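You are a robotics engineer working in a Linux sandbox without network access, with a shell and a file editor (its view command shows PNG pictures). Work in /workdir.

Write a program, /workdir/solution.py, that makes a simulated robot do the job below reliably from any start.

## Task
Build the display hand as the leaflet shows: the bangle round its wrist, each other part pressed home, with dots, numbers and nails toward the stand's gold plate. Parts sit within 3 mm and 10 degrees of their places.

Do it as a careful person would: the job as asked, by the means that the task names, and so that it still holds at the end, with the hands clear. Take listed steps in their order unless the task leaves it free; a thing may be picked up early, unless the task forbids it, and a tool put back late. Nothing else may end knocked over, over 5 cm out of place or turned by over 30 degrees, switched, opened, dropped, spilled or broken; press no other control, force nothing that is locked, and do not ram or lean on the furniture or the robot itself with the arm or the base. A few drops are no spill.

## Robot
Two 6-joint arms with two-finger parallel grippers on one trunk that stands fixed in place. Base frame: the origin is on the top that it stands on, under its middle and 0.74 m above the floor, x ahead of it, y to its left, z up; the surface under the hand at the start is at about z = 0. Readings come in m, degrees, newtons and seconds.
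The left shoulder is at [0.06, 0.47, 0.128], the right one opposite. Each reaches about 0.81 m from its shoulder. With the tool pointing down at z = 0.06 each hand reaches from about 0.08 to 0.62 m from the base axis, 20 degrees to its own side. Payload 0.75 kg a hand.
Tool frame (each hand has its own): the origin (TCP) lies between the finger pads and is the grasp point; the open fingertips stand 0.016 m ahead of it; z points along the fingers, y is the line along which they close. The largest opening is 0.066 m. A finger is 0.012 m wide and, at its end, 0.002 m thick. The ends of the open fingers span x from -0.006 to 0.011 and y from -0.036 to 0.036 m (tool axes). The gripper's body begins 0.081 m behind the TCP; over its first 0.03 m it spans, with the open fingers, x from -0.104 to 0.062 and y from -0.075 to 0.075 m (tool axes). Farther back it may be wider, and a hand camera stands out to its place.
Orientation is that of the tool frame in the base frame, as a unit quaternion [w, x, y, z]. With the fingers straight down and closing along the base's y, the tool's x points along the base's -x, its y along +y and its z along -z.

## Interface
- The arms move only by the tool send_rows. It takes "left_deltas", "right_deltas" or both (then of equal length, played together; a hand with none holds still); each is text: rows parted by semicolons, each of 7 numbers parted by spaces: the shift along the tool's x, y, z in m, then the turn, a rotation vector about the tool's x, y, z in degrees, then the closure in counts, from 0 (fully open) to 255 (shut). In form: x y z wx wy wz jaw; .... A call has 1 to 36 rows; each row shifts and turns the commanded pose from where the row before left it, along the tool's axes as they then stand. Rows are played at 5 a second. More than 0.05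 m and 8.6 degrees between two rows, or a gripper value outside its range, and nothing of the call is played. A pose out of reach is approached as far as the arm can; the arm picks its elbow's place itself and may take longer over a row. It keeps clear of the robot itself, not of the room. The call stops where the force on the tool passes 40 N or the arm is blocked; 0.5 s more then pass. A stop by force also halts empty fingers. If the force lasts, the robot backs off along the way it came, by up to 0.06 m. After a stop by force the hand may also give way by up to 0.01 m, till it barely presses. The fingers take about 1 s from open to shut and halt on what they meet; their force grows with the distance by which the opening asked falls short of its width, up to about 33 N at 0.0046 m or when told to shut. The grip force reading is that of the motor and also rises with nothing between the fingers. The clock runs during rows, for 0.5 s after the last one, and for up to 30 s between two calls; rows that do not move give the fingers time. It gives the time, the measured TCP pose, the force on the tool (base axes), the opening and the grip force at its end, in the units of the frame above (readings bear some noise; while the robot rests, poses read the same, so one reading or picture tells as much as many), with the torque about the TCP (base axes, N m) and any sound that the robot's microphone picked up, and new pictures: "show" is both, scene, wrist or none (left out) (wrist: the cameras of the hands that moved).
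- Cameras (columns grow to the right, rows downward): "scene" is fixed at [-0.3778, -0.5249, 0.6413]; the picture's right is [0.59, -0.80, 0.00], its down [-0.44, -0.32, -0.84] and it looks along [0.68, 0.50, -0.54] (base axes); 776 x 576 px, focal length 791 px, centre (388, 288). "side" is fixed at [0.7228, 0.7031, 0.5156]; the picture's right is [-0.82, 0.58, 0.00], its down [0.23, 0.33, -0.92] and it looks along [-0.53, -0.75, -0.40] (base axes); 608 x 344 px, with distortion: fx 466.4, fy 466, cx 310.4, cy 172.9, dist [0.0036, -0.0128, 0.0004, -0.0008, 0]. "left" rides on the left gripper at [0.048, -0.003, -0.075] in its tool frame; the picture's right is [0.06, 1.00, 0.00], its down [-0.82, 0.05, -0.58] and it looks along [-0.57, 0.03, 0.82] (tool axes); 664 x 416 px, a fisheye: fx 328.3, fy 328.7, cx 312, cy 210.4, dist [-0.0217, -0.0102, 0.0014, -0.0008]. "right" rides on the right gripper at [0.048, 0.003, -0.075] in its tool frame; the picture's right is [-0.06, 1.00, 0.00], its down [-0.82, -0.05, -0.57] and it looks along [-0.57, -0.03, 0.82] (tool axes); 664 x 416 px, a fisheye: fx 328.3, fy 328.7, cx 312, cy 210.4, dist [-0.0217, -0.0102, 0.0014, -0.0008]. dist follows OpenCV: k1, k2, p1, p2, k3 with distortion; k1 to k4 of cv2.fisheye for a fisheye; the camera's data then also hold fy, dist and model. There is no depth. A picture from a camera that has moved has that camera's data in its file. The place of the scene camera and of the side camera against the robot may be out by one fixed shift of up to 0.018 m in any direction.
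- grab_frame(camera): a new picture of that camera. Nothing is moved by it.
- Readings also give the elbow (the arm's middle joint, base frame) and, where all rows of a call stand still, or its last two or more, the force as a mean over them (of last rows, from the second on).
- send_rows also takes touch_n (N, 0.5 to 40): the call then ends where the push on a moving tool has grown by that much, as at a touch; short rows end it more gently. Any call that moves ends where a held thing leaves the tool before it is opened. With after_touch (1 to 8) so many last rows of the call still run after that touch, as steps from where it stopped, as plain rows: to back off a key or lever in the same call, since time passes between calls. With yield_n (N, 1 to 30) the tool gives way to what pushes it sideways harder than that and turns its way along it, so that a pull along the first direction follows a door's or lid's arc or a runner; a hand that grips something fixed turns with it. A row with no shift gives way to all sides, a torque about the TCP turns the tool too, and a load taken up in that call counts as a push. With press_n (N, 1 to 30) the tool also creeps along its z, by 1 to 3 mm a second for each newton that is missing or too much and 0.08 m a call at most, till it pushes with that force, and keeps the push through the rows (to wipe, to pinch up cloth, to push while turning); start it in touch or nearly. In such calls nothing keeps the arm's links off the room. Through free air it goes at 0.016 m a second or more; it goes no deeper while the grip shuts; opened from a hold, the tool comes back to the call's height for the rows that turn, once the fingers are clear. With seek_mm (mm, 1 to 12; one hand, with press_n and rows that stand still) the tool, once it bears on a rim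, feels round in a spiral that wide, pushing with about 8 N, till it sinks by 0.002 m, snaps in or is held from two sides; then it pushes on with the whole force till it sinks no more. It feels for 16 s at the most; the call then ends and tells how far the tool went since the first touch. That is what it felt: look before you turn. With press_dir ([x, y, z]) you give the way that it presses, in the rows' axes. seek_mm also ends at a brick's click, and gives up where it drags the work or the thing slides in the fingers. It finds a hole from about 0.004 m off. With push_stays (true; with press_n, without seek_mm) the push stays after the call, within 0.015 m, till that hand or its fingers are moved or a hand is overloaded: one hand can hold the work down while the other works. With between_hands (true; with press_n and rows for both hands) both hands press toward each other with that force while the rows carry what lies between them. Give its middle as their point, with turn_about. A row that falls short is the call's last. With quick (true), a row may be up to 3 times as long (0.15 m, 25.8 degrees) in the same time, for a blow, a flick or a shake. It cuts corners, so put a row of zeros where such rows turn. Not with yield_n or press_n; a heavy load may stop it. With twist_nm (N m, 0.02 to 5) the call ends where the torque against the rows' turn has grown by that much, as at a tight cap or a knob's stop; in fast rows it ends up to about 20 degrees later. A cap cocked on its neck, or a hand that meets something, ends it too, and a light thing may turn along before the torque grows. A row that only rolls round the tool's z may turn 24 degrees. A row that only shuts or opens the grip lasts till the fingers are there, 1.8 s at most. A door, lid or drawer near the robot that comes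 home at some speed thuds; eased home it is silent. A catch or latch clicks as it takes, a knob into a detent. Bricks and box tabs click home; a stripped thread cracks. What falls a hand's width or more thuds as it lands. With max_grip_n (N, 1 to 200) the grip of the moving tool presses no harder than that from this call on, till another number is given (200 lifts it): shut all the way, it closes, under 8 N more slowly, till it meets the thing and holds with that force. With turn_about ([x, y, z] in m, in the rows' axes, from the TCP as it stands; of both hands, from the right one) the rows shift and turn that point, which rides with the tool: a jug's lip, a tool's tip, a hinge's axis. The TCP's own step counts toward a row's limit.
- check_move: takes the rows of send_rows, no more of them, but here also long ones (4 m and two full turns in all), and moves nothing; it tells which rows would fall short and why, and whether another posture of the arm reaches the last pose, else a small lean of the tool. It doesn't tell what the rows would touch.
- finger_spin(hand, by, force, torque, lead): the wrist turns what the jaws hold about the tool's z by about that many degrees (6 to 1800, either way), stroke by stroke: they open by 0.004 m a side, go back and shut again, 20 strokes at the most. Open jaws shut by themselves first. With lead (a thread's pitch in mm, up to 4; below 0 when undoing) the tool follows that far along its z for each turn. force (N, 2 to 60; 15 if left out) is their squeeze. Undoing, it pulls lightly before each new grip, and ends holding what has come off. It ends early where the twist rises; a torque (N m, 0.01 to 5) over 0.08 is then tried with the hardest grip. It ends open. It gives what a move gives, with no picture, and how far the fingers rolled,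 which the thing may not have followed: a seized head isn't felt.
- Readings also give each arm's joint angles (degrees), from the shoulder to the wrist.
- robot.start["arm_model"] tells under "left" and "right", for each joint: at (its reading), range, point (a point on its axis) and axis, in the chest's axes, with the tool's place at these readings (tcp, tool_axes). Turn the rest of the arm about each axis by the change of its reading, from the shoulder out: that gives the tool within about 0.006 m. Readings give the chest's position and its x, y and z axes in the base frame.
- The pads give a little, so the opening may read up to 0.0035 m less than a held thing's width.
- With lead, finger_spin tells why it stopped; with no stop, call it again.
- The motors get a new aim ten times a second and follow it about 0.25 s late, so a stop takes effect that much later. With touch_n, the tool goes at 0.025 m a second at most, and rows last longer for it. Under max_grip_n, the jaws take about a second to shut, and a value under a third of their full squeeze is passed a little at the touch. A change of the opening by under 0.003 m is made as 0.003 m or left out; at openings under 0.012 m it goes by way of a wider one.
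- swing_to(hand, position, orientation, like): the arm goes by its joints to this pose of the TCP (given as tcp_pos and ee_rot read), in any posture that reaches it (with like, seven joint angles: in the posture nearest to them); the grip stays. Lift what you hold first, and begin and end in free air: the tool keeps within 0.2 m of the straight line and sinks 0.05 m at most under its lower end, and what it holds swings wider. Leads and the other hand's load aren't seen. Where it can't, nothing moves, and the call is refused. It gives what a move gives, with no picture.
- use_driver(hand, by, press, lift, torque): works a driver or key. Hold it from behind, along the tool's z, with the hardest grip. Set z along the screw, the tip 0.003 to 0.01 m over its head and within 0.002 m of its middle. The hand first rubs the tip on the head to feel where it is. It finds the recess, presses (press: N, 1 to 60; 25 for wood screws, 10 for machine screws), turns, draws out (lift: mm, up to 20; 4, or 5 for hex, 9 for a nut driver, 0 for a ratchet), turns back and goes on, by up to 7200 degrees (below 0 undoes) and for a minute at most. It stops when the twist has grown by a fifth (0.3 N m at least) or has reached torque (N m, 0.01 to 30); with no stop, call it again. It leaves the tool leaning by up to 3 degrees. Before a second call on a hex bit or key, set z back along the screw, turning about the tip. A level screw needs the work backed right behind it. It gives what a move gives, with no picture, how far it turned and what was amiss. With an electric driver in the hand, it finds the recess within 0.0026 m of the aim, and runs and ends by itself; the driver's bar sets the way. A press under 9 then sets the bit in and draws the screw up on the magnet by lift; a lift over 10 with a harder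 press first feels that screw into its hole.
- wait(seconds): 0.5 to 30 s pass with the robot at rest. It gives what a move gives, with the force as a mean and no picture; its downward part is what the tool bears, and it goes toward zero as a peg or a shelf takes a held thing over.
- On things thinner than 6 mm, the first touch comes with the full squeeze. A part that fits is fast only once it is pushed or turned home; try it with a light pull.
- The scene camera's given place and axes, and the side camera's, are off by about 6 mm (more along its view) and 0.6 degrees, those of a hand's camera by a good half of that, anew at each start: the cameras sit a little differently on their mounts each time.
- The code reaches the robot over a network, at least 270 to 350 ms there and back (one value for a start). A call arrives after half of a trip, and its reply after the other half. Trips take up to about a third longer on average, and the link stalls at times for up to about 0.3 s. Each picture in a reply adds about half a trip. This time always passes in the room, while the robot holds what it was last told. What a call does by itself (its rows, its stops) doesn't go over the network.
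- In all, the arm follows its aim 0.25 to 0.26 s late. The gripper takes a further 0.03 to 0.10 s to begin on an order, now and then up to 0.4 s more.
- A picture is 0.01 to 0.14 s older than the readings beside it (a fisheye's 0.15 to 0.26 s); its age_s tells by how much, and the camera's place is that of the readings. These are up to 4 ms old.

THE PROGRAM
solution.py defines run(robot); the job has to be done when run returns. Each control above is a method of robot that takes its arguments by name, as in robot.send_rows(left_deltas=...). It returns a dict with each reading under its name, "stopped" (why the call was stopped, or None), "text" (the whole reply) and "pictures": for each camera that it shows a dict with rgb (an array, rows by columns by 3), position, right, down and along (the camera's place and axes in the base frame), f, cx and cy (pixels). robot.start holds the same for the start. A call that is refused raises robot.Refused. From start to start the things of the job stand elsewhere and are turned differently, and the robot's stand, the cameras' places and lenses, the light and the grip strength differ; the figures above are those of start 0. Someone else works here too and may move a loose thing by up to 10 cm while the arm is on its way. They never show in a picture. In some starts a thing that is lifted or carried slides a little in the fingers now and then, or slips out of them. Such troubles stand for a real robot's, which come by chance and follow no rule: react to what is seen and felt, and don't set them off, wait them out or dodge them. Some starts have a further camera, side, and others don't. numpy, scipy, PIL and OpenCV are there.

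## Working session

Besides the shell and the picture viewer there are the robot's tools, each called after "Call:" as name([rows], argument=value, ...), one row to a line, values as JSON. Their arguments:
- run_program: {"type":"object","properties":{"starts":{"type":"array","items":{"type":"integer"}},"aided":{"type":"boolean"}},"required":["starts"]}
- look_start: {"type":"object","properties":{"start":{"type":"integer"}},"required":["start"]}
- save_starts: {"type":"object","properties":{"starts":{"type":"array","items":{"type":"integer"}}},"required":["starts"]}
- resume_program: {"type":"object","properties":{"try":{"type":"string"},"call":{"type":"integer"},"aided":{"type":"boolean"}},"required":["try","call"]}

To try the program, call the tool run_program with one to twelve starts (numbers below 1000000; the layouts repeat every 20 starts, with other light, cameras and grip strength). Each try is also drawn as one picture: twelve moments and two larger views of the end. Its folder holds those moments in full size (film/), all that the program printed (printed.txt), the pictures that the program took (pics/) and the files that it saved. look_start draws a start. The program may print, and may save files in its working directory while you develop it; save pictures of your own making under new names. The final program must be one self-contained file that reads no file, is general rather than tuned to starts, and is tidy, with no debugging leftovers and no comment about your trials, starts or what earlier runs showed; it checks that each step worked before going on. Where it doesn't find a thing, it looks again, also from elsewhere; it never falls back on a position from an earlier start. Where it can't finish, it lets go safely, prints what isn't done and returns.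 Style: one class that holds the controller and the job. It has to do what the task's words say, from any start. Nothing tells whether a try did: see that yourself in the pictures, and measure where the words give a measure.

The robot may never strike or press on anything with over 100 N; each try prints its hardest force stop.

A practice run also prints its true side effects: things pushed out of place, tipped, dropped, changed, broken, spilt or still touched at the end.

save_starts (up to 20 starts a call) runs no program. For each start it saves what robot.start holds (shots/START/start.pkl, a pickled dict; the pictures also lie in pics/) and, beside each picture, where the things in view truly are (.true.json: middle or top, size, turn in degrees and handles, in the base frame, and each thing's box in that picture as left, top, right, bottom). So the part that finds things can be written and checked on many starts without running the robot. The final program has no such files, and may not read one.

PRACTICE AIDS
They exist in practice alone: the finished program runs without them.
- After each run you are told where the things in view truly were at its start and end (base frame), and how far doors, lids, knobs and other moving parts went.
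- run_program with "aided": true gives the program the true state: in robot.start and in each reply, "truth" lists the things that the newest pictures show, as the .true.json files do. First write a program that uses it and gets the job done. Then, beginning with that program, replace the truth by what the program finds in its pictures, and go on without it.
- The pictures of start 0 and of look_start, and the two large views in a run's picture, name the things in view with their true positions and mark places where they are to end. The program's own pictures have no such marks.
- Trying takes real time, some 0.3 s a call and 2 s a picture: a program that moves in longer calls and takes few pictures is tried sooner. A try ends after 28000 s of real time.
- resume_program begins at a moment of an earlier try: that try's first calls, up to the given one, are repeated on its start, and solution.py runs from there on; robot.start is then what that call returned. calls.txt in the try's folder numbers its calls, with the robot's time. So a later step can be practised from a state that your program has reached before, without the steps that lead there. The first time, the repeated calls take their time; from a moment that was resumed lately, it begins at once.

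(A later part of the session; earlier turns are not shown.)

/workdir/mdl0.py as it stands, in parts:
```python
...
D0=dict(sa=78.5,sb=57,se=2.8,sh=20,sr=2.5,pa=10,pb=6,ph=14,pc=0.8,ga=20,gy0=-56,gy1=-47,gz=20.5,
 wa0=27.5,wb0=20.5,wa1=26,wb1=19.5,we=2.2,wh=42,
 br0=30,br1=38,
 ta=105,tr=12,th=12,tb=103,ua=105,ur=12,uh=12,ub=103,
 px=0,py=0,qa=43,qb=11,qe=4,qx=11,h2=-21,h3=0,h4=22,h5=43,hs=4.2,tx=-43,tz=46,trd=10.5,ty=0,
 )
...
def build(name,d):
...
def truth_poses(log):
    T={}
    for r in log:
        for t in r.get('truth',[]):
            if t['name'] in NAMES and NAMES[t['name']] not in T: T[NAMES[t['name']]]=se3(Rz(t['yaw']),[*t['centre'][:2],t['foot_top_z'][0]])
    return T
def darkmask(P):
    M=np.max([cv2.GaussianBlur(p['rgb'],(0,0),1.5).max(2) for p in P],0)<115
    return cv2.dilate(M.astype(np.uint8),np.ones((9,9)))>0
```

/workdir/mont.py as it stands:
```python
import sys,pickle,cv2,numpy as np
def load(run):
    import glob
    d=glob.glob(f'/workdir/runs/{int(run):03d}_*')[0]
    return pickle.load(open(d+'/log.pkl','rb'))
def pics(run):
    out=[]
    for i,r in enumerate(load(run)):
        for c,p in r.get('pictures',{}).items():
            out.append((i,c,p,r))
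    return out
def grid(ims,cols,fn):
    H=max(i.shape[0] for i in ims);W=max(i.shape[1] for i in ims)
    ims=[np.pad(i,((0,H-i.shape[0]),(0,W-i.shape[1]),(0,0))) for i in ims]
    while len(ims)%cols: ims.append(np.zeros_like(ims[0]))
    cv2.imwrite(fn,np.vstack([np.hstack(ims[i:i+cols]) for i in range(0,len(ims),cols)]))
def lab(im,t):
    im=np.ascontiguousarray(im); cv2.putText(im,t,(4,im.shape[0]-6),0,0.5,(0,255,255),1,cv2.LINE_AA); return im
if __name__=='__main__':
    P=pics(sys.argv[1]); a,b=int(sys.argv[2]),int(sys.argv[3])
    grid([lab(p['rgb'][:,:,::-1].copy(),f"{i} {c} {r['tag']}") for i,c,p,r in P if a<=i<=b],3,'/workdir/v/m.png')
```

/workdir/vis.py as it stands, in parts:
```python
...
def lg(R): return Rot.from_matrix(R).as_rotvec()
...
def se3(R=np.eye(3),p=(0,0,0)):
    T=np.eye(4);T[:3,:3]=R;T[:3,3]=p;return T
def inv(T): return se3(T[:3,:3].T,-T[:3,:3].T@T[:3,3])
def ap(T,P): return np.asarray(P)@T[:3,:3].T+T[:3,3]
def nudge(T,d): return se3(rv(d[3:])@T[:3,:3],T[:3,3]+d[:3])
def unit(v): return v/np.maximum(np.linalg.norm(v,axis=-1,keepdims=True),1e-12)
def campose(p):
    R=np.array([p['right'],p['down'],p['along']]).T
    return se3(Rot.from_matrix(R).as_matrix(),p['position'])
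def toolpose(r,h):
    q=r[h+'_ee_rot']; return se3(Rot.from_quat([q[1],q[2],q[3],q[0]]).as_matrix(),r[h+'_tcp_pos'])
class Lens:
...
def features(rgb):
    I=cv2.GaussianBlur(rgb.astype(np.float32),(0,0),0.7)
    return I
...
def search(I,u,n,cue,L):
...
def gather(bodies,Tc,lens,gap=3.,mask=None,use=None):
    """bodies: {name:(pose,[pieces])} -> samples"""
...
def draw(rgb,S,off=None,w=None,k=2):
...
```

View /workdir/v/m.png

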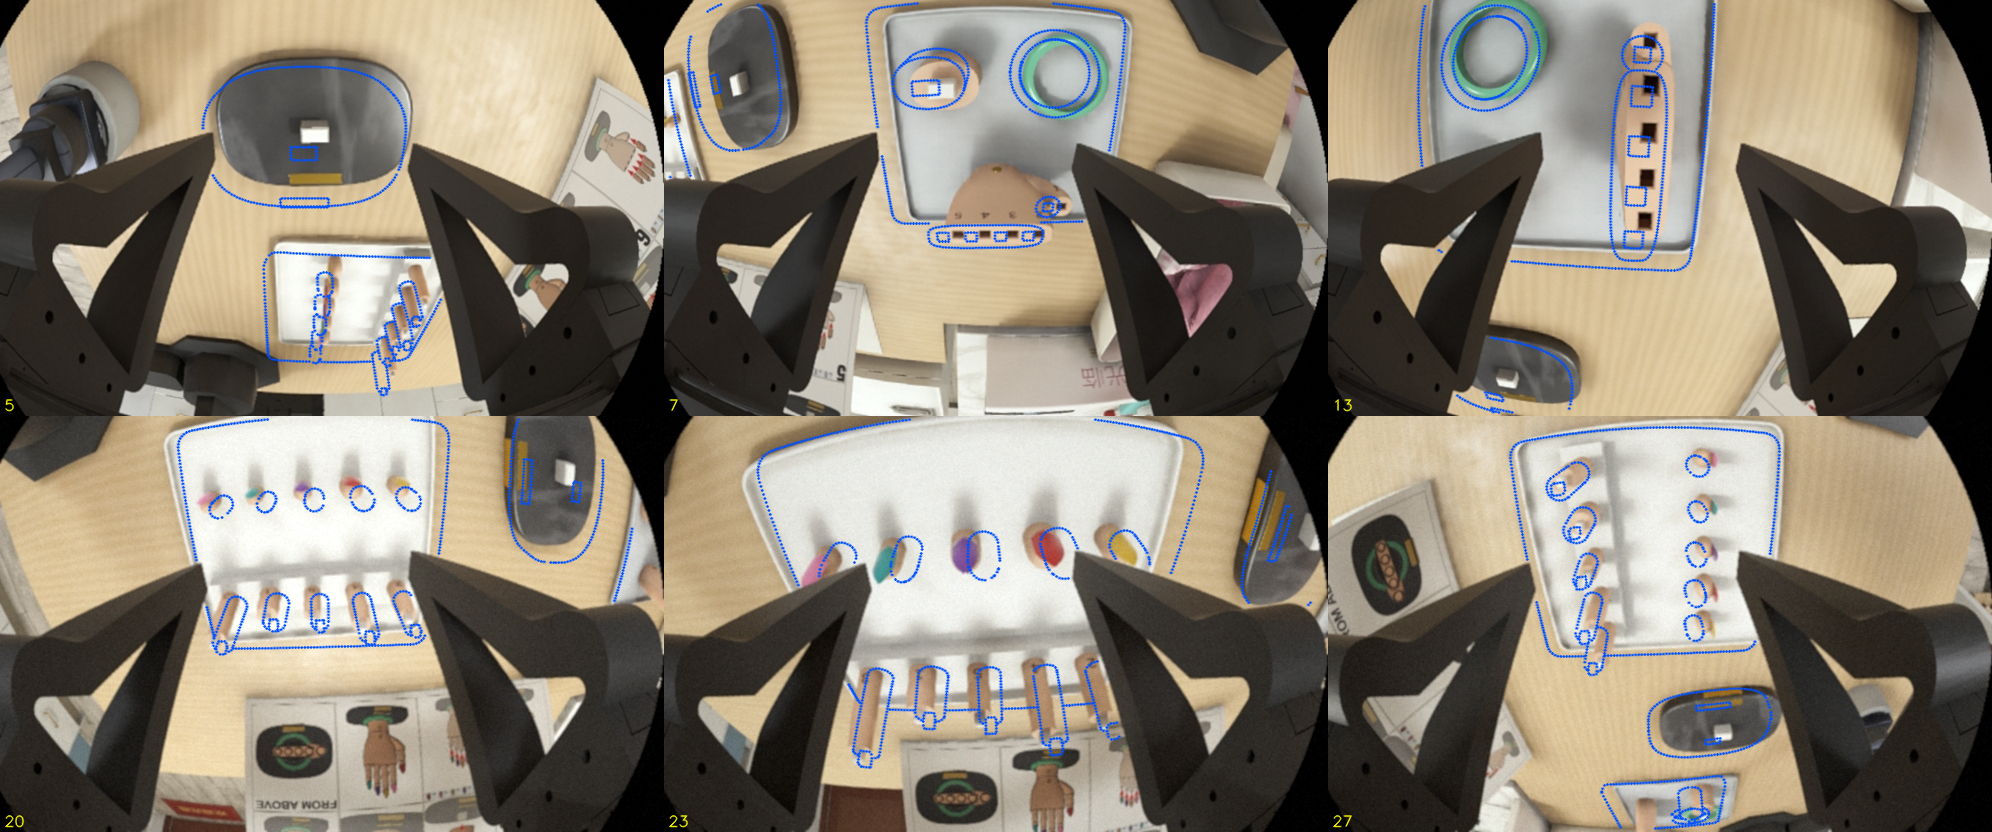

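```bash
cd /workdir && cat > ba.py <<'EOF'
from mdl0 import *; from mont import *
import pickle,sys
def rows_cam(S,Tc): return -np.c_[S['g'],np.cross(S['P']-Tc[:3,3],S['g'])]
def fitcam(I,B,Tc,lens,mask,Ls=(24,24,16,16,10,6,4,3),use=None):
    T0=Tc
    for L in Ls:
        S=gather(B,Tc,lens,4 if L>5 else 3,mask,use); off,w=search(I,S['u'],S['n'],S['cue'],L); A=rows_cam(S,Tc); d=np.zeros(6)
        e0=np.r_[Tc[:3,3]-T0[:3,3],lg(Tc[:3,:3]@T0[:3,:3].T)]; Pi=np.diag([1/0.004**2]*3+[1/0.03**2]*3)
        for it in range(8):
            r=off-A@d; s=max(0.6,L*0.5*0.75**it); ww=w/(1+(r/s)**2)/max(1,L/3)**2
            d=np.linalg.solve(A.T@(A*ww[:,None])+Pi,A.T@(ww*off)-Pi@e0)
        Tc=nudge(Tc,d)
    r=off-A@d
    return Tc,np.mean((abs(r)<1)*w)
def bundle(views,D,build,free,iters=6,Ls=(4,4,3,3,2.5,2.5),Dsig=2.0,verbose=True):
    """views: dict(I,lens,mask,Tc,scene) ; scene: dict(T={name:pose}, T0=..)"""
    D=dict(D); Dp=dict(D); scenes=list({id(v['scene']):v['scene'] for v in views}.values())
    names=sorted({n for s in scenes for n in s['T']})
    col={}; N=len(free)
    for s in scenes:
        for n in s['T']: col[id(s),n]=N; N+=3
    for v in views: v['col']=N; N+=6
    for L in Ls:
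        mod={n:build(n,D) for n in names}; dV={}
        for fi,f in enumerate(free):
            D2=dict(D); D2[f]+=0.01
            for n in names:
                for k,(a,b) in enumerate(zip(mod[n],build(n,D2))):
                    if abs(a.V-b.V).max()>1e-9: dV.setdefault((n,k),[]).append((fi,(b.V-a.V)/0.01))
        Hs=[]
        for v in views:
            sc=v['scene']; B={n:(sc['T'][n],mod[n]) for n in sc['T']}
            S=gather(B,v['Tc'],v['lens'],3,v['mask']); off,w=search(v['I'],S['u'],S['n'],S['cue'],L)
            cols=list(range(len(free)))+[col[id(sc),n]+k for n in sc['T'] for k in range(3)]+list(range(v['col'],v['col']+6))
            A=np.zeros((len(off),len(cols))); A[:,-6:]=rows_cam(S,v['Tc'])
            for bi,n in enumerate(sc['T']):
                m=S['body']==n; T=sc['T'][n]; c=len(free)+3*bi
                A[m,c:c+2]=S['g'][m,:2]; A[m,c+2]=np.cross(S['P'][m]-T[:3,3],S['g'][m])[:,2]
                for k in range(len(mod[n])):
                    mm=m&(S['piece']==k)
                    if mm.any():
                        for fi,dv in dV.get((n,k),[]):
                            dp=dv[S['i'][mm]]+(dv[S['j'][mm]]-dv[S['i'][mm]])*S['fr'][mm,None]; A[mm,fi]=((dp@T[:3,:3].T)*S['g'][mm]).sum(1)
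            w=w*np.where(np.isin(S['body'],['white','grey']),0.4,1)
            Hs.append((cols,A,off,w)); v['S']=S; v['off']=off; v['w']=w
        Pi=np.zeros(N); e0=np.zeros(N); Pi[:len(free)]=1/Dsig**2; e0[:len(free)]=[D[f]-Dp[f] for f in free]
        for s in scenes:
            for n in s['T']:
                c=col[id(s),n]; Pi[c:c+3]=[1/(0.0001 if n not in('palm',) and n[0]!='n' else 0.0002)**2]*2+[1/0.002**2]
                e0[c:c+3]=[*(s['T'][n]-s['T0'][n])[:2,3],lg(s['T'][n][:3,:3]@s['T0'][n][:3,:3].T)[2]]
        for v in views: Pi[v['col']:v['col']+6]=[1/0.01**2]*3+[1/0.05**2]*3
        d=np.zeros(N)
        for it in range(5):
            H=np.diag(Pi); b=-Pi*e0
            for cols,A,off,w in Hs:
                r=off-A@d[cols]; ww=w/(1+(r/max(0.5,L/3))**2); H[np.ix_(cols,cols)]+=A.T@(A*ww[:,None]); b[cols]+=A.T@(ww*off)
            d=np.linalg.solve(H,b)
        for fi,f in enumerate(free): D[f]+=d[fi]
        for s in scenes:
            for n in s['T']: c=col[id(s),n]; s['T'][n]=nudge(s['T'][n],np.r_[d[c:c+2],0,0,0,d[c+2]])
        for v,(cols,A,off,w) in zip(views,Hs): v['Tc']=nudge(v['Tc'],d[v['col']:v['col']+6]); v['res']=off-A@d[cols]
        if verbose: print(L,'mad',np.median(np.concatenate([abs(v['res'][v['w']>0.3]) for v in views])).round(3),flush=True)
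    C=np.linalg.inv(H)
    for v in views: v['cov']=C[v['col']:v['col']+6,v['col']:v['col']+6]
    if verbose: print(' '.join('%s=%.2f(%.2f)'%(f,D[f],np.sqrt(C[i,i])) for i,f in enumerate(free)))
    return D
def getviews(run,D,build,sel=None):
    P=[x for x in pics(run) if x[1] in('left','right')]; T=truth_poses(load(run)); B={n:(T[n],build(n,D)) for n in T}
    M={h:darkmask([p for i,c,p,r in P if c==h]) for h in('left','right')}; sc=dict(T=dict(T),T0=dict(T)); views=[]
    for i,c,p,r in P:
        if i==0 or (sel and not sel(i)): continue
        I=features(p['rgb']); ln=Lens(p); Tc,q=fitcam(I,B,campose(p),ln,M[c])
        views.append(dict(I=I,lens=ln,mask=M[c],Tc=Tc,scene=sc,i=i,hand=c,p=p,r=r,q=q,run=run))
    return views
if __name__=='__main__':
    views=getviews(4,D0,build); print([(v['i'],round(v['q'],2)) for v in views])
    free=[k for k in D0 if k not in('px','ta','ua','sa','sb','pc','ph')]
    D=bundle(views,D0,build,free,Ls=(6,5,4,4,3,3,2.5,2.5))
    pickle.dump((views,D),open('ba4.pkl','wb'))
    grid([lab(draw(v['p']['rgb'],v['S'],v['off'],v['w'],k=2)[:560,250:1100],str(v['i'])) for v in views if v['i'] in(3,9,14,21,24,29)],2,'v/m.png')
    for v in views:
        Tt=toolpose(v['r'],v['hand']); Tn=campose(v['p']); Ttrue=v['Tc']@inv(Tn)@Tt; E=inv(Tt)@Ttrue
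        print(v['i'],'tool-frame err',np.round(E[:3,3]*1000,1),np.round(np.degrees(lg(E[:3,:3])),2),'base',np.round((Ttrue-Tt)[:3,3]*1000,1),np.round(np.degrees(lg(Ttrue[:3,:3]@Tt[:3,:3].T)),2),v['r'][v['hand']+'_joint angles'])
EOF
time python3 ba.py
```

```text
[(1, np.float64(0.52)), (2, np.float64(0.48)), (3, np.float64(0.38)), (4, np.float64(0.39)), (5, np.float64(0.47)), (6, np.float64(0.7)), (7, np.float64(0.65)), (8, np.float64(0.63)), (9, np.float64(0.63)), (10, np.float64(0.52)), (11, np.float64(0.6)), (12, np.float64(0.57)), (13, np.float64(0.58)), (14, np.float64(0.65)), (15, np.float64(0.63)), (16, np.float64(0.69)), (17, np.float64(0.7)), (18, np.float64(0.68)), (20, np.float64(0.54)), (21, np.float64(0.67)), (22, np.float64(0.65)), (23, np.float64(0.53)), (24, np.float64(0.5)), (25, np.float64(0.49)), (26, np.float64(0.47)), (27, np.float64(0.59)), (28, np.float64(0.68)), (29, np.float64(0.56)), (30, np.float64(0.54)), (31, np.float64(0.43))]
6 mad 0.368
5 mad 0.328
4 mad 0.313
4 mad 0.315
3 mad 0.302
3 mad 0.3
2.5 mad 0.29
2.5 mad 0.286
se=2.86(0.01) sh=15.21(0.16) sr=1.35(0.27) pa=10.27(0.06) pb=6.20(0.05) ga=22.28(0.07) gy0=-52.23(0.07) gy1=-41.30(0.06) gz=17.00(0.07) wa0=27.66(0.09) wb0=20.87(0.07) wa1=26.06(0.06) wb1=19.02(0.05) we=2.27(0.02) wh=39.93(0.08) br0=28.60(0.04) br1=38.02(0.04) tr=12.42(0.33) th=11.36(0.09) tb=101.38(0.19) ur=13.03(0.40) uh=10.74(0.09) ub=95.54(0.34) py=-0.26(0.22) qa=41.69(0.07) qb=10.22(0.02) qe=4.77(0.09) qx=11.29(0.22) h2=-20.64(0.23) h3=-0.03(0.23) h4=21.00(0.24) h5=42.00(0.24) hs=3.19(0.03) tx=-44.73(0.21) tz=46.16(0.13) trd=10.27(0.04) ty=-0.33(0.23) f1r0=9.23(0.06) f1r1=8.61(0.06) f2r0=7.82(0.08) f2r1=7.46(0.11) f3r0=8.16(0.05) f3r1=7.71(0.06) f4r0=7.62(0.06) f4r1=7.18(0.08) f5r0=6.87(0.06) f5r1=6.54(0.08) fz=10.25(0.11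) fp=8.81(0.13) fa=2.36(0.04) nz=11.99(0.39) nh=22.09(0.19) n1r=8.31(0.05) n2r=7.25(0.06) n3r=7.36(0.06) n4r=6.91(0.05) n5r=6.31(0.05) ny=1.03(0.11)
1 tool-frame err [  0.8  -5.7 -12.7] [1.99 2.33 1.05] base [-0.8 -5.8 12.7] [-1.97  2.36 -1.02] [78.4, 30.0, 0.0, 62.2, -0.1, 88.5, 77.9]
2 tool-frame err [  3.2  -6.7 -10.6] [1.72 1.78 0.79] base [-3.2 -6.6 10.6] [-1.72  1.77 -0.82] [74.4, 33.3, 0.0, 70.3, -0.3, 75.9, 74.6]
3 tool-frame err [  0.   -7.4 -10.9] [ 1.89 -0.43  0.43] base [-7.2 -3.4 10.5] [-1.52  0.93 -0.89] [77.8, 24.2, 0.0, 90.5, -10.6, 54.1, 38.2]
4 tool-frame err [-3.5 -2.8 -9. ] [-0.64 -1.83  0.28] base [-2.8  1.4  9.6] [-1.83 -0.69  0.07] [67.2, 14.3, 0.0, 110.2, 22.5, 30.1, -40.0]
5 tool-frame err [-4.3 -4.1 -8.3] [ 0.77 -2.02  0.96] base [-4.2 -4.2  8.3] [-2.01  0.78 -0.98] [71.5, 19.7, 0.0, 73.6, -0.4, 86.4, -18.7]
6 tool-frame err [-1.2 -5.3 -7.8] [ 0.64 -1.66  0.99] base [-4.1 -3.6  7.8] [-1.75 -0.28 -1.  ] [47.5, -16.4, 0.0, 112.3, 0.1, 83.5, -12.7]
7 tool-frame err [ 3.4 -4.1 -8. ] [2.   0.14 1.17] base [-3.4 -4.1  8. ] [-2.    0.15 -1.17] [58.0, -13.0, 0.0, 109.1, 0.0, 83.9, 57.8]
8 tool-frame err [ 3.9 -5.2 -8.5] [1.87 0.05 0.85] base [-4.  -5.1  8.5] [-1.86  0.04 -0.86] [61.0, -3.8, 0.0, 117.6, -0.1, 65.5, 61.1]
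9 tool-frame err [-0.  -6.6 -9. ] [ 1.35 -1.06  0.54] base [-6.3 -3.1  8.7] [-1.57  0.06 -0.87] [64.6, -16.0, 0.0, 131.8, -6.7, 50.2, 23.8]
10 tool-frame err [-2.4 -2.1 -8.7] [-1.1  -1.37  0.54] base [-2.2  1.6  8.8] [-1.37 -1.23 -0.02] [42.8, -20.6, 0.0, 137.8, 25.1, 47.2, -62.0]
11 tool-frame err [-4.  -4.  -7.8] [-0.39 -1.64  0.78] base [-4.  -3.9  7.8] [-1.64 -0.4  -0.78] [45.1, -21.5, 0.0, 137.5, 0.2, 63.8, -45.1]
12 tool-frame err [-2.3 -3.8 -7.9] [-0.72 -1.65  0.83] base [-3.8 -2.2  7.9] [-1.65 -0.73 -0.83] [39.0, -2.7, 0.0, 110.4, 0.3, 71.9, -51.2]
13 tool-frame err [-2.2 -4.9 -7.4] [-0.24 -1.91  0.96] base [-4.7 -4.3  6.6] [-1.9  -0.12 -1.  ] [46.2, 6.2, 0.0, 100.5, -9.5, 84.5, -38.0]
14 tool-frame err [ 0.1 -5.1 -8.1] [ 0.64 -1.6   0.87] base [-3.7 -3.5  8.1] [-1.59 -0.67 -0.86] [39.6, -1.9, 0.0, 109.9, 0.4, 72.4, -5.7]
15 tool-frame err [ 3.  -4.8 -8.1] [ 1.53 -0.6   0.89] base [-2.9 -4.8  8.1] [-1.53 -0.59 -0.88] [40.4, -1.9, 0.0, 109.9, 0.4, 72.4, 40.1]
16 tool-frame err [  5.7  -4.3 -10.1] [1.48 1.09 0.63] base [-10.5  -4.3   5. ] [-0.85  1.09 -1.37] [70.7, -17.1, 0.0, 135.5, -40.7, 56.1, 92.3]
17 tool-frame err [ 4.3 -2.1 -8.1] [1.46 0.92 0.9 ] base [-1.6 -4.4  8.1] [-1.69 -0.38 -0.9 ] [41.9, -2.4, 0.0, 108.1, 0.4, 73.8, 86.4]
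18 tool-frame err [ 2.5  0.9 -7.7] [0.44 1.97 0.82] base [-0.9 -2.4  7.7] [-1.97 -0.43 -0.82] [41.5, -0.9, 0.0, 106.2, 0.4, 74.1, 130.8]
20 tool-frame err [-2.2  6.3  1.4] [-0.83 -1.91  1.78] base [ 2.1  6.3 -1.5] [ 0.83 -1.93 -1.76] [53.3, -14.8, 0.0, 113.4, -0.3, 82.0, 53.1]
21 tool-frame err [-1.7  5.8  1. ] [-0.26 -2.09  1.78] base [ 1.6  5.8 -1.1] [ 0.25 -2.11 -1.76] [41.8, -1.7, 0.0, 112.5, -0.3, 69.9, 41.7]
22 tool-frame err [ 2.7 10.1 -3.3] [-1.74 -0.63  1.24] base [-4.1 10.1  1. ] [ 2.14 -0.63 -0.01] [70.1, -14.8, 0.0, 136.7, -42.4, 53.8, 94.5]
23 tool-frame err [ 0.1  7.3 -0.1] [-1.3  -1.5   1.19] base [-0.2  7.3  0. ] [ 1.5  -1.5  -0.93] [62.3, -12.7, 0.0, 134.7, -11.5, 54.0, 68.5]
24 tool-frame err [-3.9  6.3 -0.9] [-0.2  -1.82  1.01] base [-2.1  6.9  2.1] [ 1.68 -0.92 -0.85] [56.0, -24.3, 0.0, 147.2, -7.6, 37.9, 16.1]
25 tool-frame err [-5.8  2.2  0.4] [ 1.67 -0.66  1.44] base [-2.2  5.8 -0.5] [ 0.65 -1.69 -1.42] [50.1, -9.0, 0.0, 129.7, -0.8, 59.8, -39.2]
26 tool-frame err [-0.8  1.1  0.6] [1.58 0.65 1.43] base [-1.1  1.  -0.3] [-0.63 -0.84 -1.96] [26.0, -22.4, 0.0, 144.9, 29.4, 49.7, -82.2]
27 tool-frame err [-4.5  0.6  1.7] [ 1.81 -0.39  1.84] base [-0.6  4.5 -1.7] [ 0.4  -1.81 -1.83] [36.9, -15.9, 0.0, 114.5, -0.3, 81.4, -53.0]
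28 tool-frame err [-5.   1.6  1.1] [ 1.8  -0.31  1.67] base [-1.6  5.  -1.1] [ 0.31 -1.81 -1.66] [37.2, -2.8, 0.0, 112.0, -0.3, 71.2, -52.7]
29 tool-frame err [-3.   2.7  0.5] [ 1.52 -0.98  1.29] base [-0.8  4.   0.5] [ 0.36 -1.35 -1.72] [29.8, -19.1, 0.0, 131.5, 12.4, 51.1, -36.9]
30 tool-frame err [-4.7  6.4  1. ] [ 0.23 -2.07  1.73] base [-3.2  7.2 -1.2] [ 1.7  -1.26 -1.69] [73.4, 15.4, 0.0, 84.8, -1.0, 80.4, 13.6]
31 tool-frame err [-3.2  8.8 -0.3] [-0.36 -1.89  1.4 ] base [-6.2  6.9  1.1] [ 2.06 -0.28 -1.17] [75.2, 13.0, 0.0, 108.3, -9.2, 41.2, 21.1]
real	0m8.296s
user	0m10.354s
sys	0m0.373s
```

View /workdir/v/m.png

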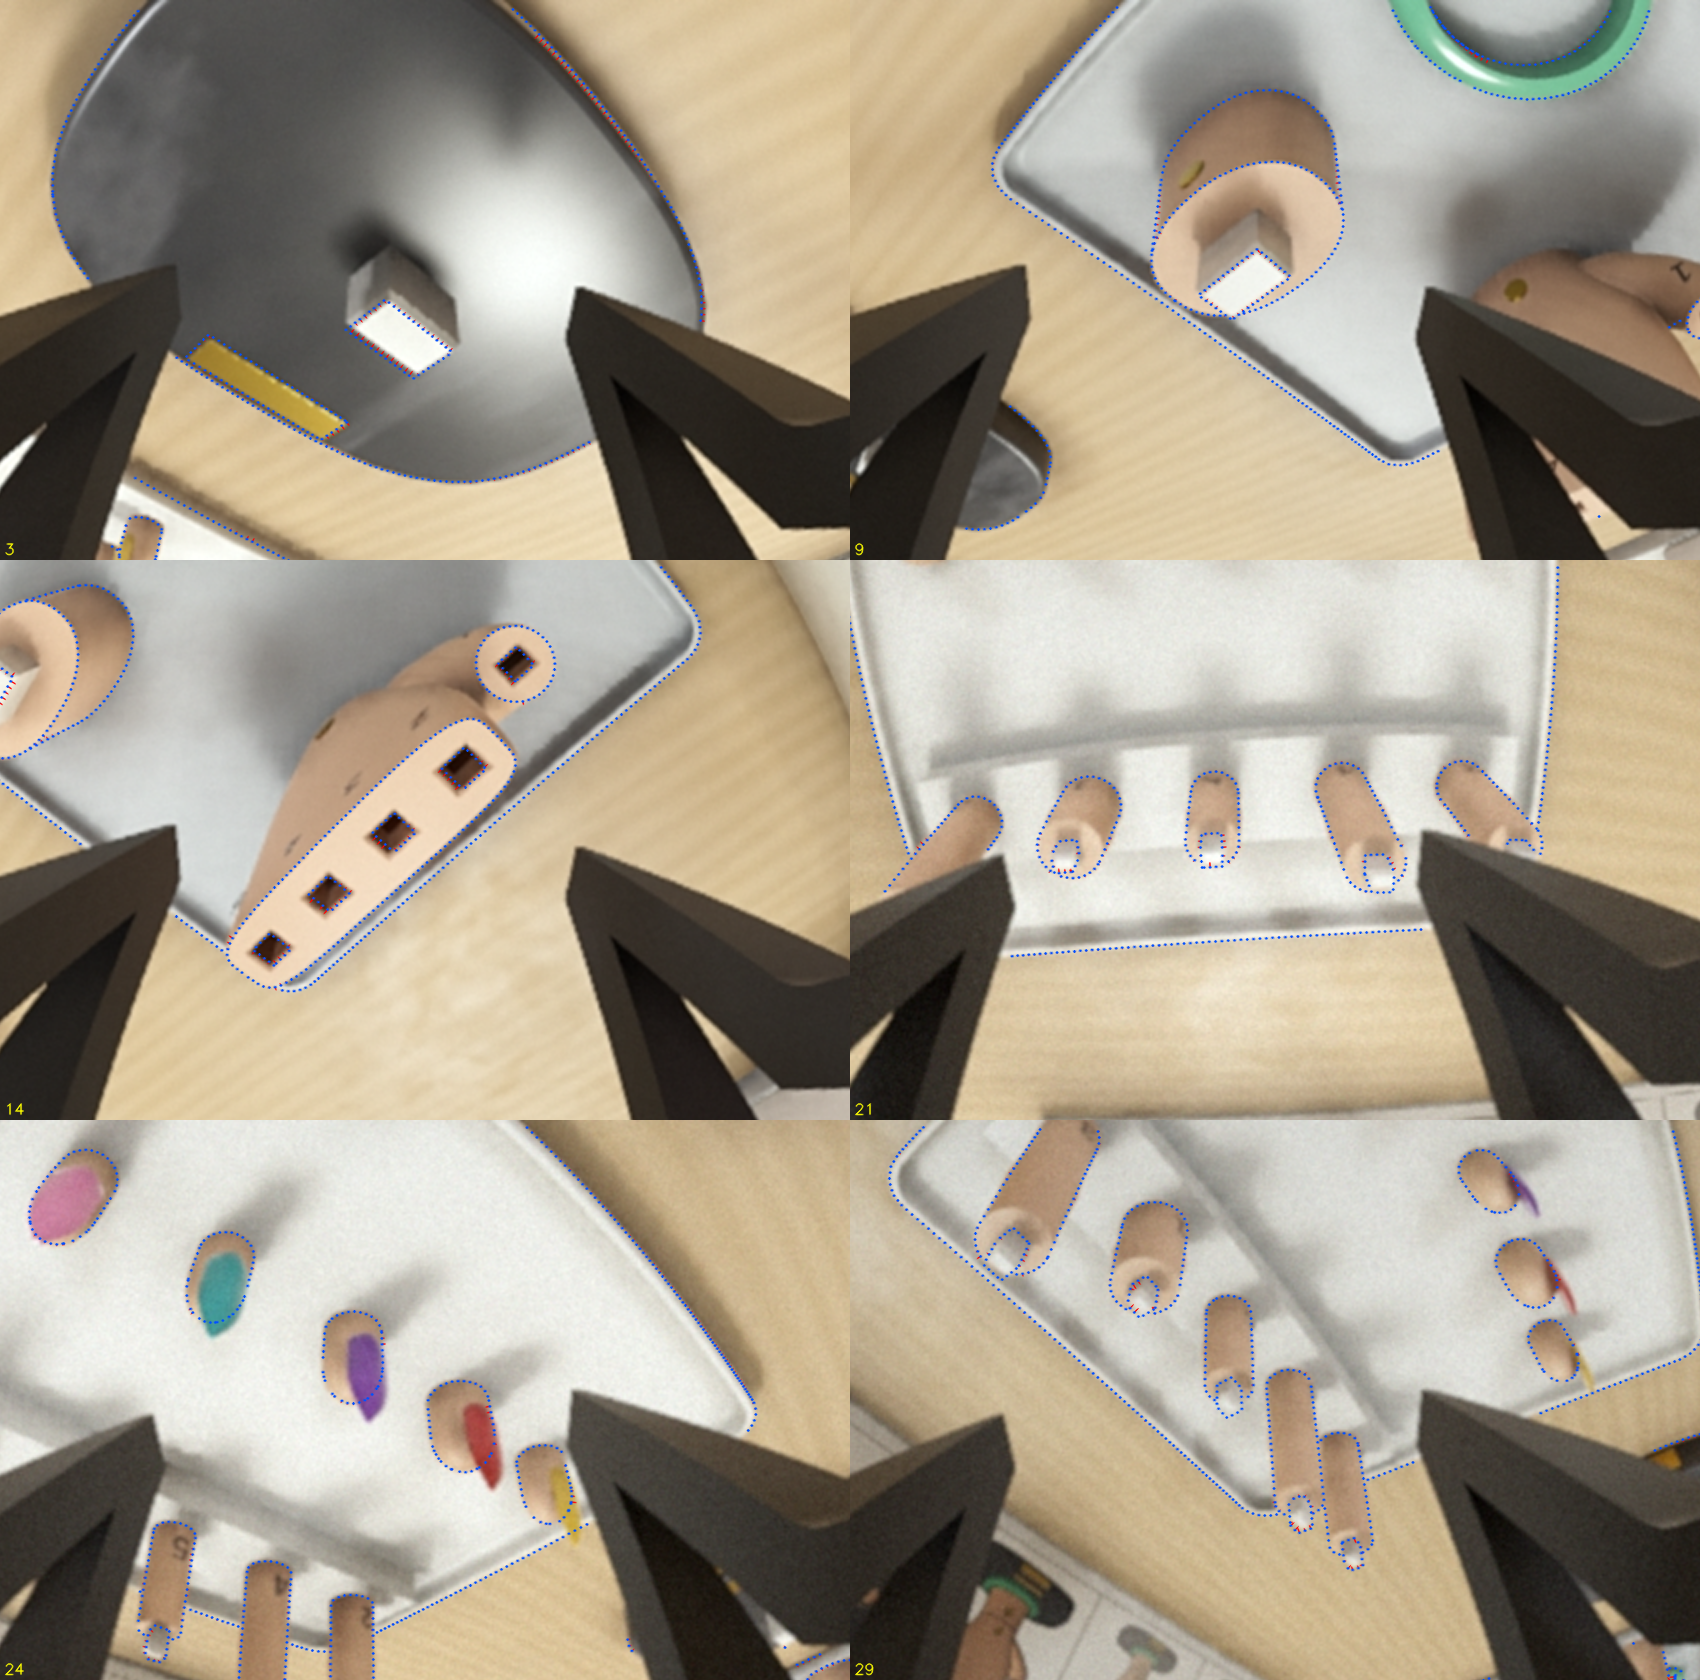

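```bash
cd /workdir && cat > kin.py <<'EOF'
from vis import *
J6=[0,1,3,4,5,6]
class Kin:
    def __init__(s,start,h):
        m=start['arm_model'][h]; C=se3(np.array(start['chest axes']).T,start['chest position'])
        s.q0=np.radians(m['at'])[J6]; s.p=ap(C,np.array(m['point'])[J6]); s.a=unit(np.array(m['axis'])[J6]@C[:3,:3].T)
        s.T0=C@se3(Rot.from_matrix(np.array(m['tool_axes']).T).as_matrix(),m['tcp']); s.lim=np.radians(m['range'])[J6]
    def fk(s,q):
        T=np.eye(4); P=[];A=[]; Rs=Rot.from_rotvec(s.a*(q-s.q0)[:,None]).as_matrix()
        for p,a,R in zip(s.p,s.a,Rs):
            P.append(ap(T,p)); A.append(T[:3,:3]@a); T=T@se3(R,p-R@p)
        return T@s.T0,np.array(P),np.array(A)
    def jac(s,q):
        T,P,A=s.fk(q); return T,np.r_[np.cross(A,T[:3,3]-P).T,A.T]
def diff(A,B): return np.r_[A[:3,3]-B[:3,3],lg(A[:3,:3]@B[:3,:3].T)]
EOF
cat > t2.py <<'EOF'
from kin import *; from mont import *
np.set_printoptions(precision=2,suppress=True,linewidth=200)
views,D=pickle.load(open('ba4.pkl','rb')); st=load(4)[0]
U=np.array([1000]*3+[57.3]*3)
for h in('left','right'):
    K=Kin(st,h); V=[v for v in views if v['hand']==h]
    print(h)
    for v in V:
        q=np.radians(v['r'][h+'_joint angles'])[J6]; T,J=K.jac(q); Tt=toolpose(v['r'],h); Tn=campose(v['p']); M=inv(Tt)@Tn
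        Ttrue=v['Tc']@inv(M); e=diff(Ttrue,Tt)
        print(v['i'],'fk-read',diff(T,Tt)*U,'mount',M[:3,3]*1000,'dq',np.degrees(np.linalg.solve(J,e)), np.degrees(q).round())
EOF
python3 t2.py
```

```text
left
1 fk-read [-0.51  0.47 -0.22  0.01  0.11  0.  ] mount [ 46.94  -1.28 -74.41] dq [-0.85 -0.01 -2.42  2.69  0.98 -1.97] [78. 30. 62. -0. 88. 78.]
2 fk-read [-0.23  0.28 -0.31  0.05 -0.   -0.05] mount [ 47.01  -1.4  -74.37] dq [-0.31 -0.25 -1.64  2.25  0.71 -1.66] [74. 33. 70. -0. 76. 75.]
3 fk-read [ 0.18  0.23  0.09 -0.07 -0.04  0.07] mount [ 47.17  -1.33 -74.28] dq [ 0.39 -1.33  0.05  1.59 -0.18 -1.17] [ 78.  24.  90. -11.  54.  38.]
4 fk-read [0.3  0.46 0.1  0.03 0.02 0.02] mount [ 46.81  -1.27 -74.37] dq [ 0.28 -2.    1.57  0.87 -1.5  -0.7 ] [ 67.  14. 110.  22.  30. -40.]
5 fk-read [ 0.03  0.73  0.16 -0.05  0.01 -0.02] mount [ 47.09  -1.4  -74.25] dq [ 0.06 -0.76 -0.42  1.38 -0.48 -0.99] [ 72.  20.  74.  -0.  86. -19.]
6 fk-read [ 0.37  0.26  0.3   0.03 -0.04  0.02] mount [ 46.95  -1.17 -74.25] dq [ 0.42 -1.15 -0.44  0.99  0.11 -0.68] [ 48. -16. 112.   0.  84. -13.]
7 fk-read [-0.06  0.11  0.15 -0.   -0.05  0.08] mount [ 46.99  -1.49 -74.3 ] dq [ 0.19 -0.91 -0.65  1.19 -0.06 -1.1 ] [ 58. -13. 109.   0.  84.  58.]
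8 fk-read [-0.01  0.22 -0.11 -0.   -0.12 -0.01] mount [ 47.26  -1.34 -73.97] dq [ 0.49 -1.21 -0.38  1.03 -0.02 -0.78] [ 61.  -4. 118.  -0.  66.  61.]
9 fk-read [ 0.19  0.13  0.18 -0.09  0.05  0.01] mount [ 47.11  -1.31 -74.35] dq [ 0.89 -1.68 -0.11  0.95  0.36 -0.44] [ 65. -16. 132.  -7.  50.  24.]
10 fk-read [ 0.16  0.48 -0.12 -0.03 -0.07  0.03] mount [ 47.19  -1.56 -74.05] dq [-0.06 -2.46  0.55  0.21  0.13 -0.14] [ 43. -21. 138.  25.  47. -62.]
11 fk-read [ 0.08  0.1   0.07 -0.08 -0.1  -0.07] mount [ 47.29  -1.3  -74.  ] dq [ 0.68 -1.85 -0.18  0.98  0.59 -0.53] [ 45. -22. 138.   0.  64. -45.]
12 fk-read [-0.58  0.25  0.02 -0.04  0.02  0.02] mount [ 47.07  -1.66 -74.31] dq [ 0.21 -1.75  0.44  0.87 -0.29 -0.89] [ 39.  -3. 110.   0.  72. -51.]
13 fk-read [-0.02  0.63  0.14  0.04  0.07  0.09] mount [ 47.06  -1.3  -74.42] dq [ 0.43 -1.45  0.28  1.09 -0.42 -0.84] [ 46.   6. 101. -10.  84. -38.]
14 fk-read [ 0.27  0.42  0.26 -0.04  0.    0.05] mount [ 47.03  -1.43 -74.32] dq [ 0.39 -1.54  0.17  0.84 -0.16 -0.73] [ 40.  -2. 110.   0.  72.  -6.]
15 fk-read [ 0.08 -0.1  -0.04 -0.03  0.04  0.1 ] mount [ 46.89  -1.59 -74.33] dq [ 0.48 -1.22 -0.19  0.82 -0.03 -0.65] [ 40.  -2. 110.   0.  72.  40.]
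16 fk-read [-0.05  0.28 -0.17  0.03 -0.02  0.03] mount [ 46.97  -1.65 -74.25] dq [ 1.64 -1.43 -0.3   2.04  0.72 -1.36] [ 71. -17. 136. -41.  56.  92.]
17 fk-read [-0.15  0.32 -0.09 -0.02 -0.04 -0.01] mount [ 46.81  -0.9  -74.13] dq [ 0.14 -0.97 -0.47  1.05  0.04 -1.04] [ 42.  -2. 108.   0.  74.  86.]
18 fk-read [-0.22 -0.04  0.2  -0.08 -0.12 -0.06] mount [ 46.83  -1.1  -74.14] dq [-0.3  -1.24 -0.03  1.25 -0.35 -1.45] [ 42.  -1. 106.   0.  74. 131.]
right
20 fk-read [-0.33 -0.01 -0.04 -0.1  -0.04 -0.02] mount [ 48.04   3.44 -75.34] dq [ 1.16  0.05  0.23 -1.03 -2.08  3.09] [ 53. -15. 113.  -0.  82.  53.]
21 fk-read [-0.46  0.05 -0.24 -0.11 -0.05  0.05] mount [ 48.15   3.24 -75.25] dq [ 1.28 -0.1   0.32 -1.26 -1.95  3.5 ] [ 42.  -2. 112.  -0.  70.  42.]
22 fk-read [-0.1   0.02 -0.25  0.07  0.01 -0.02] mount [ 48.     3.15 -75.46] dq [ 1.68  0.37 -0.3  -0.86 -0.77  3.16] [ 70. -15. 137. -42.  54.  94.]
23 fk-read [-0.28  0.4  -0.24 -0.12  0.07 -0.03] mount [ 47.48   3.63 -75.57] dq [ 1.38  0.1   0.11 -1.26 -1.73  3.32] [ 62. -13. 135. -12.  54.  68.]
24 fk-read [-0.18 -0.01  0.04 -0.07  0.01  0.06] mount [ 47.6    3.23 -75.66] dq [ 1.87 -0.32  0.25 -1.48 -1.53  3.93] [ 56. -24. 147.  -8.  38.  16.]
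25 fk-read [-0.34 -0.45 -0.47 -0.14  0.11 -0.01] mount [ 47.88   3.1  -75.48] dq [ 1.78 -0.39  0.52 -1.   -1.67  3.73] [ 50.  -9. 130.  -1.  60. -39.]
26 fk-read [-0.18  0.28  0.02 -0.01 -0.07 -0.01] mount [ 47.9    3.49 -75.52] dq [ 1.67 -1.11  0.7  -1.45 -1.81  4.03] [ 26. -22. 145.  29.  50. -82.]
27 fk-read [ 0.14  0.04 -0.38  0.04  0.07 -0.09] mount [ 47.62   3.28 -75.31] dq [ 1.41 -0.64  0.91 -0.78 -1.95  3.37] [ 37. -16. 114.  -0.  81. -53.]
28 fk-read [-0.01 -0.01 -0.27 -0.03  0.07 -0.04] mount [ 47.73   3.31 -75.46] dq [ 1.37 -0.64  0.95 -0.88 -1.93  3.33] [ 37.  -3. 112.  -0.  71. -53.]
29 fk-read [-0.1   0.26  0.07  0.03 -0.05  0.1 ] mount [ 47.76   2.89 -75.7 ] dq [ 1.65 -0.79  0.8  -1.38 -2.03  3.71] [ 30. -19. 132.  12.  51. -37.]
30 fk-read [ 0.15  0.23  0.15 -0.01  0.07  0.03] mount [ 47.65   3.07 -75.65] dq [ 1.01 -0.12  0.39 -0.71 -2.22  2.86] [73. 15. 85. -1. 80. 14.]
31 fk-read [-0.01  0.4  -0.13  0.03 -0.01 -0.04] mount [ 47.8    3.27 -75.41] dq [ 1.22 -0.1   0.37 -1.12 -1.99  3.43] [ 75.  13. 108.  -9.  41.  21.]
```

```bash
cd /workdir && cat > t3.py <<'EOF'
from kin import *; from mont import *
import sys
np.set_printoptions(precision=2,suppress=True,linewidth=200)
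U=np.array([1000]*3+[57.3]*3)
def skew(v): return np.array([[0,-v[2],v[1]],[v[2],0,-v[0]],[-v[1],v[0],0]])
def ik(K,T,q):
    for i in range(5):
        Tq,J=K.jac(q); q=q+np.linalg.solve(J,diff(T,Tq))
    return q
def analyse(views,st,log,verbose=True):
  for h in('left','right'):
    K=Kin(st,h); V=[v for v in views if v['hand']==h]
    if not V: continue
    Ms=[inv(toolpose(v['r'],h))@campose(v['p']) for v in V]; M=se3(Rot.from_matrix([m[:3,:3] for m in Ms]).mean().as_matrix(),np.mean([m[:3,3] for m in Ms],0))
    rows=[]
    for v in V:
        Tt=campose(v['p'])@inv(M); q=ik(K,Tt,np.radians(v['r'][h+'_joint angles'])[J6]); T,P,A=K.fk(q); J=K.jac(q)[1]
        qc=ik(K,se3(v['r']['cmd'][h][1],v['r']['cmd'][h][0]),q); qp=np.radians(log[v['i']-1][h+'_joint angles'])[J6]
        e=diff(v['Tc']@inv(M),Tt); R=T[:3,:3]; Z=np.zeros((3,3))
        F={'mount':np.block([[R,Z],[Z,R]]),'off':J,'base':np.block([[np.eye(3),-skew(T[:3,3]-P[1])],[Z,np.eye(3)]])}
        pts=[(P[1]+P[2])/2,(P[2]+P[4])/2,P[4]+0.5*(T[:3,3]-P[4])]; ms=[0.9,0.9,0.9]; first=[1,2,5]
        tau=np.array([sum(m*np.cross(p-P[j],[0,0,-9.8])@A[j] for p,m,f in zip(pts,ms,first) if j<=f) for j in range(6)])
        F['flex']=(J*tau)[:,1:5]; F['dir']=J*np.sign(q-qp); F['lag']=J*np.degrees(qc-q); F['gain']=J*(q-K.q0); F['sgn']=(J*np.tanh(tau/0.05))[:,3:5]
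        F['sin']=np.c_[J*np.sin(q),J*np.cos(q)]
        C=v['cov'].copy(); G=np.block([[np.eye(3),-skew(T[:3,3]-v['Tc'][:3,3])],[Z,np.eye(3)]]); C=G@C@G.T*1+np.diag([0.0002**2]*3+[0.001**2]*3)
        rows.append((F,e,np.linalg.inv(np.linalg.cholesky(C))))
    sig={'mount':[0.004]*3+[0.02]*3,'off':[0.03]*6,'base':[0.003]*3+[0.01]*3,'flex':[0.01]*4,'dir':[0.005]*6,'lag':[0.01]*6,'gain':[0.01]*6,'sgn':[0.005]*2,'sin':[0.01]*12}
    for keys in(['mount','off'],['mount','off','base'],['mount','off','flex'],['mount','off','flex','base'],['mount','off','flex','dir'],['mount','off','flex','lag'],['mount','off','flex','gain'],['mount','off','flex','sin'],['mount','off','flex','sgn']):
        As=[np.hstack([F[k] for k in keys]) for F,e,W in rows]; s=np.concatenate([sig[k] for k in keys])
        def solve(skip=None):
            A=np.vstack([W@a for i,(a,(F,e,W)) in enumerate(zip(As,rows)) if i!=skip]+[np.diag(1/s)]); b=np.concatenate([W@e for i,(F,e,W) in enumerate(rows) if i!=skip]+[0*s])
            return np.linalg.lstsq(A,b,rcond=None)[0]
        x=solve(); res=np.array([e-a@x for a,(F,e,W) in zip(As,rows)])*U; loo=np.array([rows[i][1]-As[i]@solve(i) for i in range(len(rows))])*U
        print(h,keys,'rms',np.sqrt((res**2).mean(0)),'loo',np.sqrt((loo**2).mean(0)))
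        if verbose and keys[-1] in('flex','dir','lag'):
            o=0
            for k in keys:
                n=len(sig[k]); print('     ',k,x[o:o+n]*(U if k in('mount','base') else 57.3)); o+=n
if __name__=='__main__':
    views,D=pickle.load(open('ba4.pkl','rb')); log=load(4); analyse(views,log[0],log)
EOF
python3 t3.py
```

```text
left ['mount', 'off'] rms [1.12 1.06 0.92 0.16 0.47 0.08] loo [1.22 1.24 0.98 0.17 0.49 0.08]
left ['mount', 'off', 'base'] rms [0.79 0.48 0.71 0.11 0.38 0.07] loo [0.89 0.59 0.82 0.13 0.41 0.09]
left ['mount', 'off', 'flex'] rms [1.12 1.   0.93 0.17 0.48 0.07] loo [1.22 1.19 1.04 0.2  0.49 0.09]
      mount [ 0.16 -1.97 -7.22 -0.06  0.15  0.3 ]
      off [ 0.17 -1.11  1.43  0.98 -1.57 -0.68]
      flex [ 0.03 -0.15  0.1  -0.53]
left ['mount', 'off', 'flex', 'base'] rms [0.67 0.45 0.71 0.1  0.33 0.07] loo [0.77 0.57 0.83 0.13 0.37 0.09]
left ['mount', 'off', 'flex', 'dir'] rms [1.16 0.91 0.85 0.17 0.46 0.07] loo [1.33 1.17 1.03 0.2  0.48 0.09]
      mount [ 0.16 -1.96 -7.26 -0.07  0.12  0.31]
      off [ 0.15 -1.08  1.47  0.99 -1.55 -0.7 ]
      flex [ 0.03 -0.16 -0.07 -0.18]
      dir [ 0.01  0.   -0.03 -0.07  0.02 -0.02]
left ['mount', 'off', 'flex', 'lag'] rms [1.07 0.86 0.89 0.14 0.41 0.08] loo [1.21 1.09 1.1  0.16 0.43 0.12]
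      mount [ 0.23 -1.7  -7.2  -0.13  0.11  0.33]
      off [ 0.13 -1.1   1.8   1.08 -1.56 -0.75]
      flex [ 0.04 -0.26 -0.07  0.07]
      lag [ 0.32 -0.01 -0.11  0.49  0.17  0.18]
left ['mount', 'off', 'flex', 'gain'] rms [1.2  0.84 0.93 0.17 0.47 0.1 ] loo [1.35 1.11 1.06 0.18 0.48 0.14]
left ['mount', 'off', 'flex', 'sin'] rms [1.08 0.62 0.76 0.16 0.48 0.1 ] loo [1.19 0.84 0.85 0.19 0.5  0.14]
left ['mount', 'off', 'flex', 'sgn'] rms [1.13 0.99 0.92 0.17 0.47 0.07] loo [1.29 1.2  1.02 0.19 0.49 0.08]
right ['mount', 'off'] rms [0.62 0.51 0.52 0.18 0.15 0.13] loo [0.75 0.62 0.59 0.21 0.17 0.14]
right ['mount', 'off', 'base'] rms [0.27 0.43 0.42 0.13 0.05 0.11] loo [0.37 0.57 0.51 0.16 0.06 0.12]
right ['mount', 'off', 'flex'] rms [0.57 0.47 0.4  0.21 0.13 0.13] loo [0.71 0.59 0.52 0.26 0.15 0.13]
      mount [-1.55  2.55 -1.66  0.08 -0.13  0.86]
      off [ 0.92 -0.3   0.35 -0.9  -2.08  1.93]
      flex [ 0.02  0.11  0.21 -0.29]
right ['mount', 'off', 'flex', 'base'] rms [0.28 0.39 0.37 0.13 0.04 0.12] loo [0.42 0.53 0.5  0.18 0.06 0.14]
right ['mount', 'off', 'flex', 'dir'] rms [0.47 0.39 0.34 0.18 0.15 0.11] loo [0.61 0.52 0.81 0.26 0.18 0.13]
      mount [-1.6   2.4  -2.46  0.09 -0.14  0.88]
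      off [ 0.95 -0.14  0.14 -0.9  -2.27  1.98]
      flex [ 0.    0.18 -0.02 -0.08]
      dir [-0.11 -0.06 -0.12 -0.11 -0.08 -0.09]
right ['mount', 'off', 'flex', 'lag'] rms [0.56 0.42 0.35 0.2  0.14 0.1 ] loo [0.74 0.55 0.62 0.29 0.15 0.13]
      mount [-1.68  2.51 -1.98  0.05 -0.17  0.88]
      off [ 0.93 -0.15  0.06 -0.92 -2.14  1.97]
      flex [-0.01  0.19  0.32 -0.17]
      lag [-0.14 -0.08 -0.17 -0.01 -0.27  0.04]
right ['mount', 'off', 'flex', 'gain'] rms [0.55 0.47 0.38 0.18 0.13 0.12] loo [0.75 0.66 0.53 0.24 0.17 0.14]
right ['mount', 'off', 'flex', 'sin'] rms [0.46 0.48 0.31 0.17 0.14 0.13] loo [0.67 0.78 0.4  0.27 0.17 0.14]
right ['mount', 'off', 'flex', 'sgn'] rms [0.59 0.48 0.4  0.2  0.12 0.13] loo [0.77 0.61 0.51 0.26 0.14 0.14]
```

```bash
cd /workdir && python3 -c "
from mont import *
ims=[cv2.imread(f'runs/003_start3/pics/{n}_right.png') for n in ('000','064','065','067','068','069')]
g=lambda i:(255*(i/255.)**0.55).astype(np.uint8)
grid([cv2.resize(g(i)[100:416,100:520],None,fx=1.5,fy=1.5,interpolation=cv2.INTER_CUBIC) for i in ims],3,'v/m.png')
"; cat runs/003_start3/pics/06[49]_right.json
```

```text
{"position": [0.2612, -0.3795, 0.2754], "right": [0.0568, 0.9984, -0.0106], "down": [0.8294, -0.0412, 0.5571], "along": [0.5558, -0.0404, -0.8303], "f": 328.3, "cx": 312.0, "cy": 210.4, "fy": 328.7, "dist": [-0.0217, -0.0102, 0.0014, -0.0008], "model": "fisheye", "age_s": 0.238}{"position": [0.2613, -0.3793, 0.2753], "right": [0.0568, 0.9984, -0.0086], "down": [0.8282, -0.0423, 0.5588], "along": [0.5575, -0.0388, -0.8293], "f": 328.3, "cx": 312.0, "cy": 210.4, "fy": 328.7, "dist": [-0.0217, -0.0102, 0.0014, -0.0008], "model": "fisheye", "age_s": 0.221}
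```

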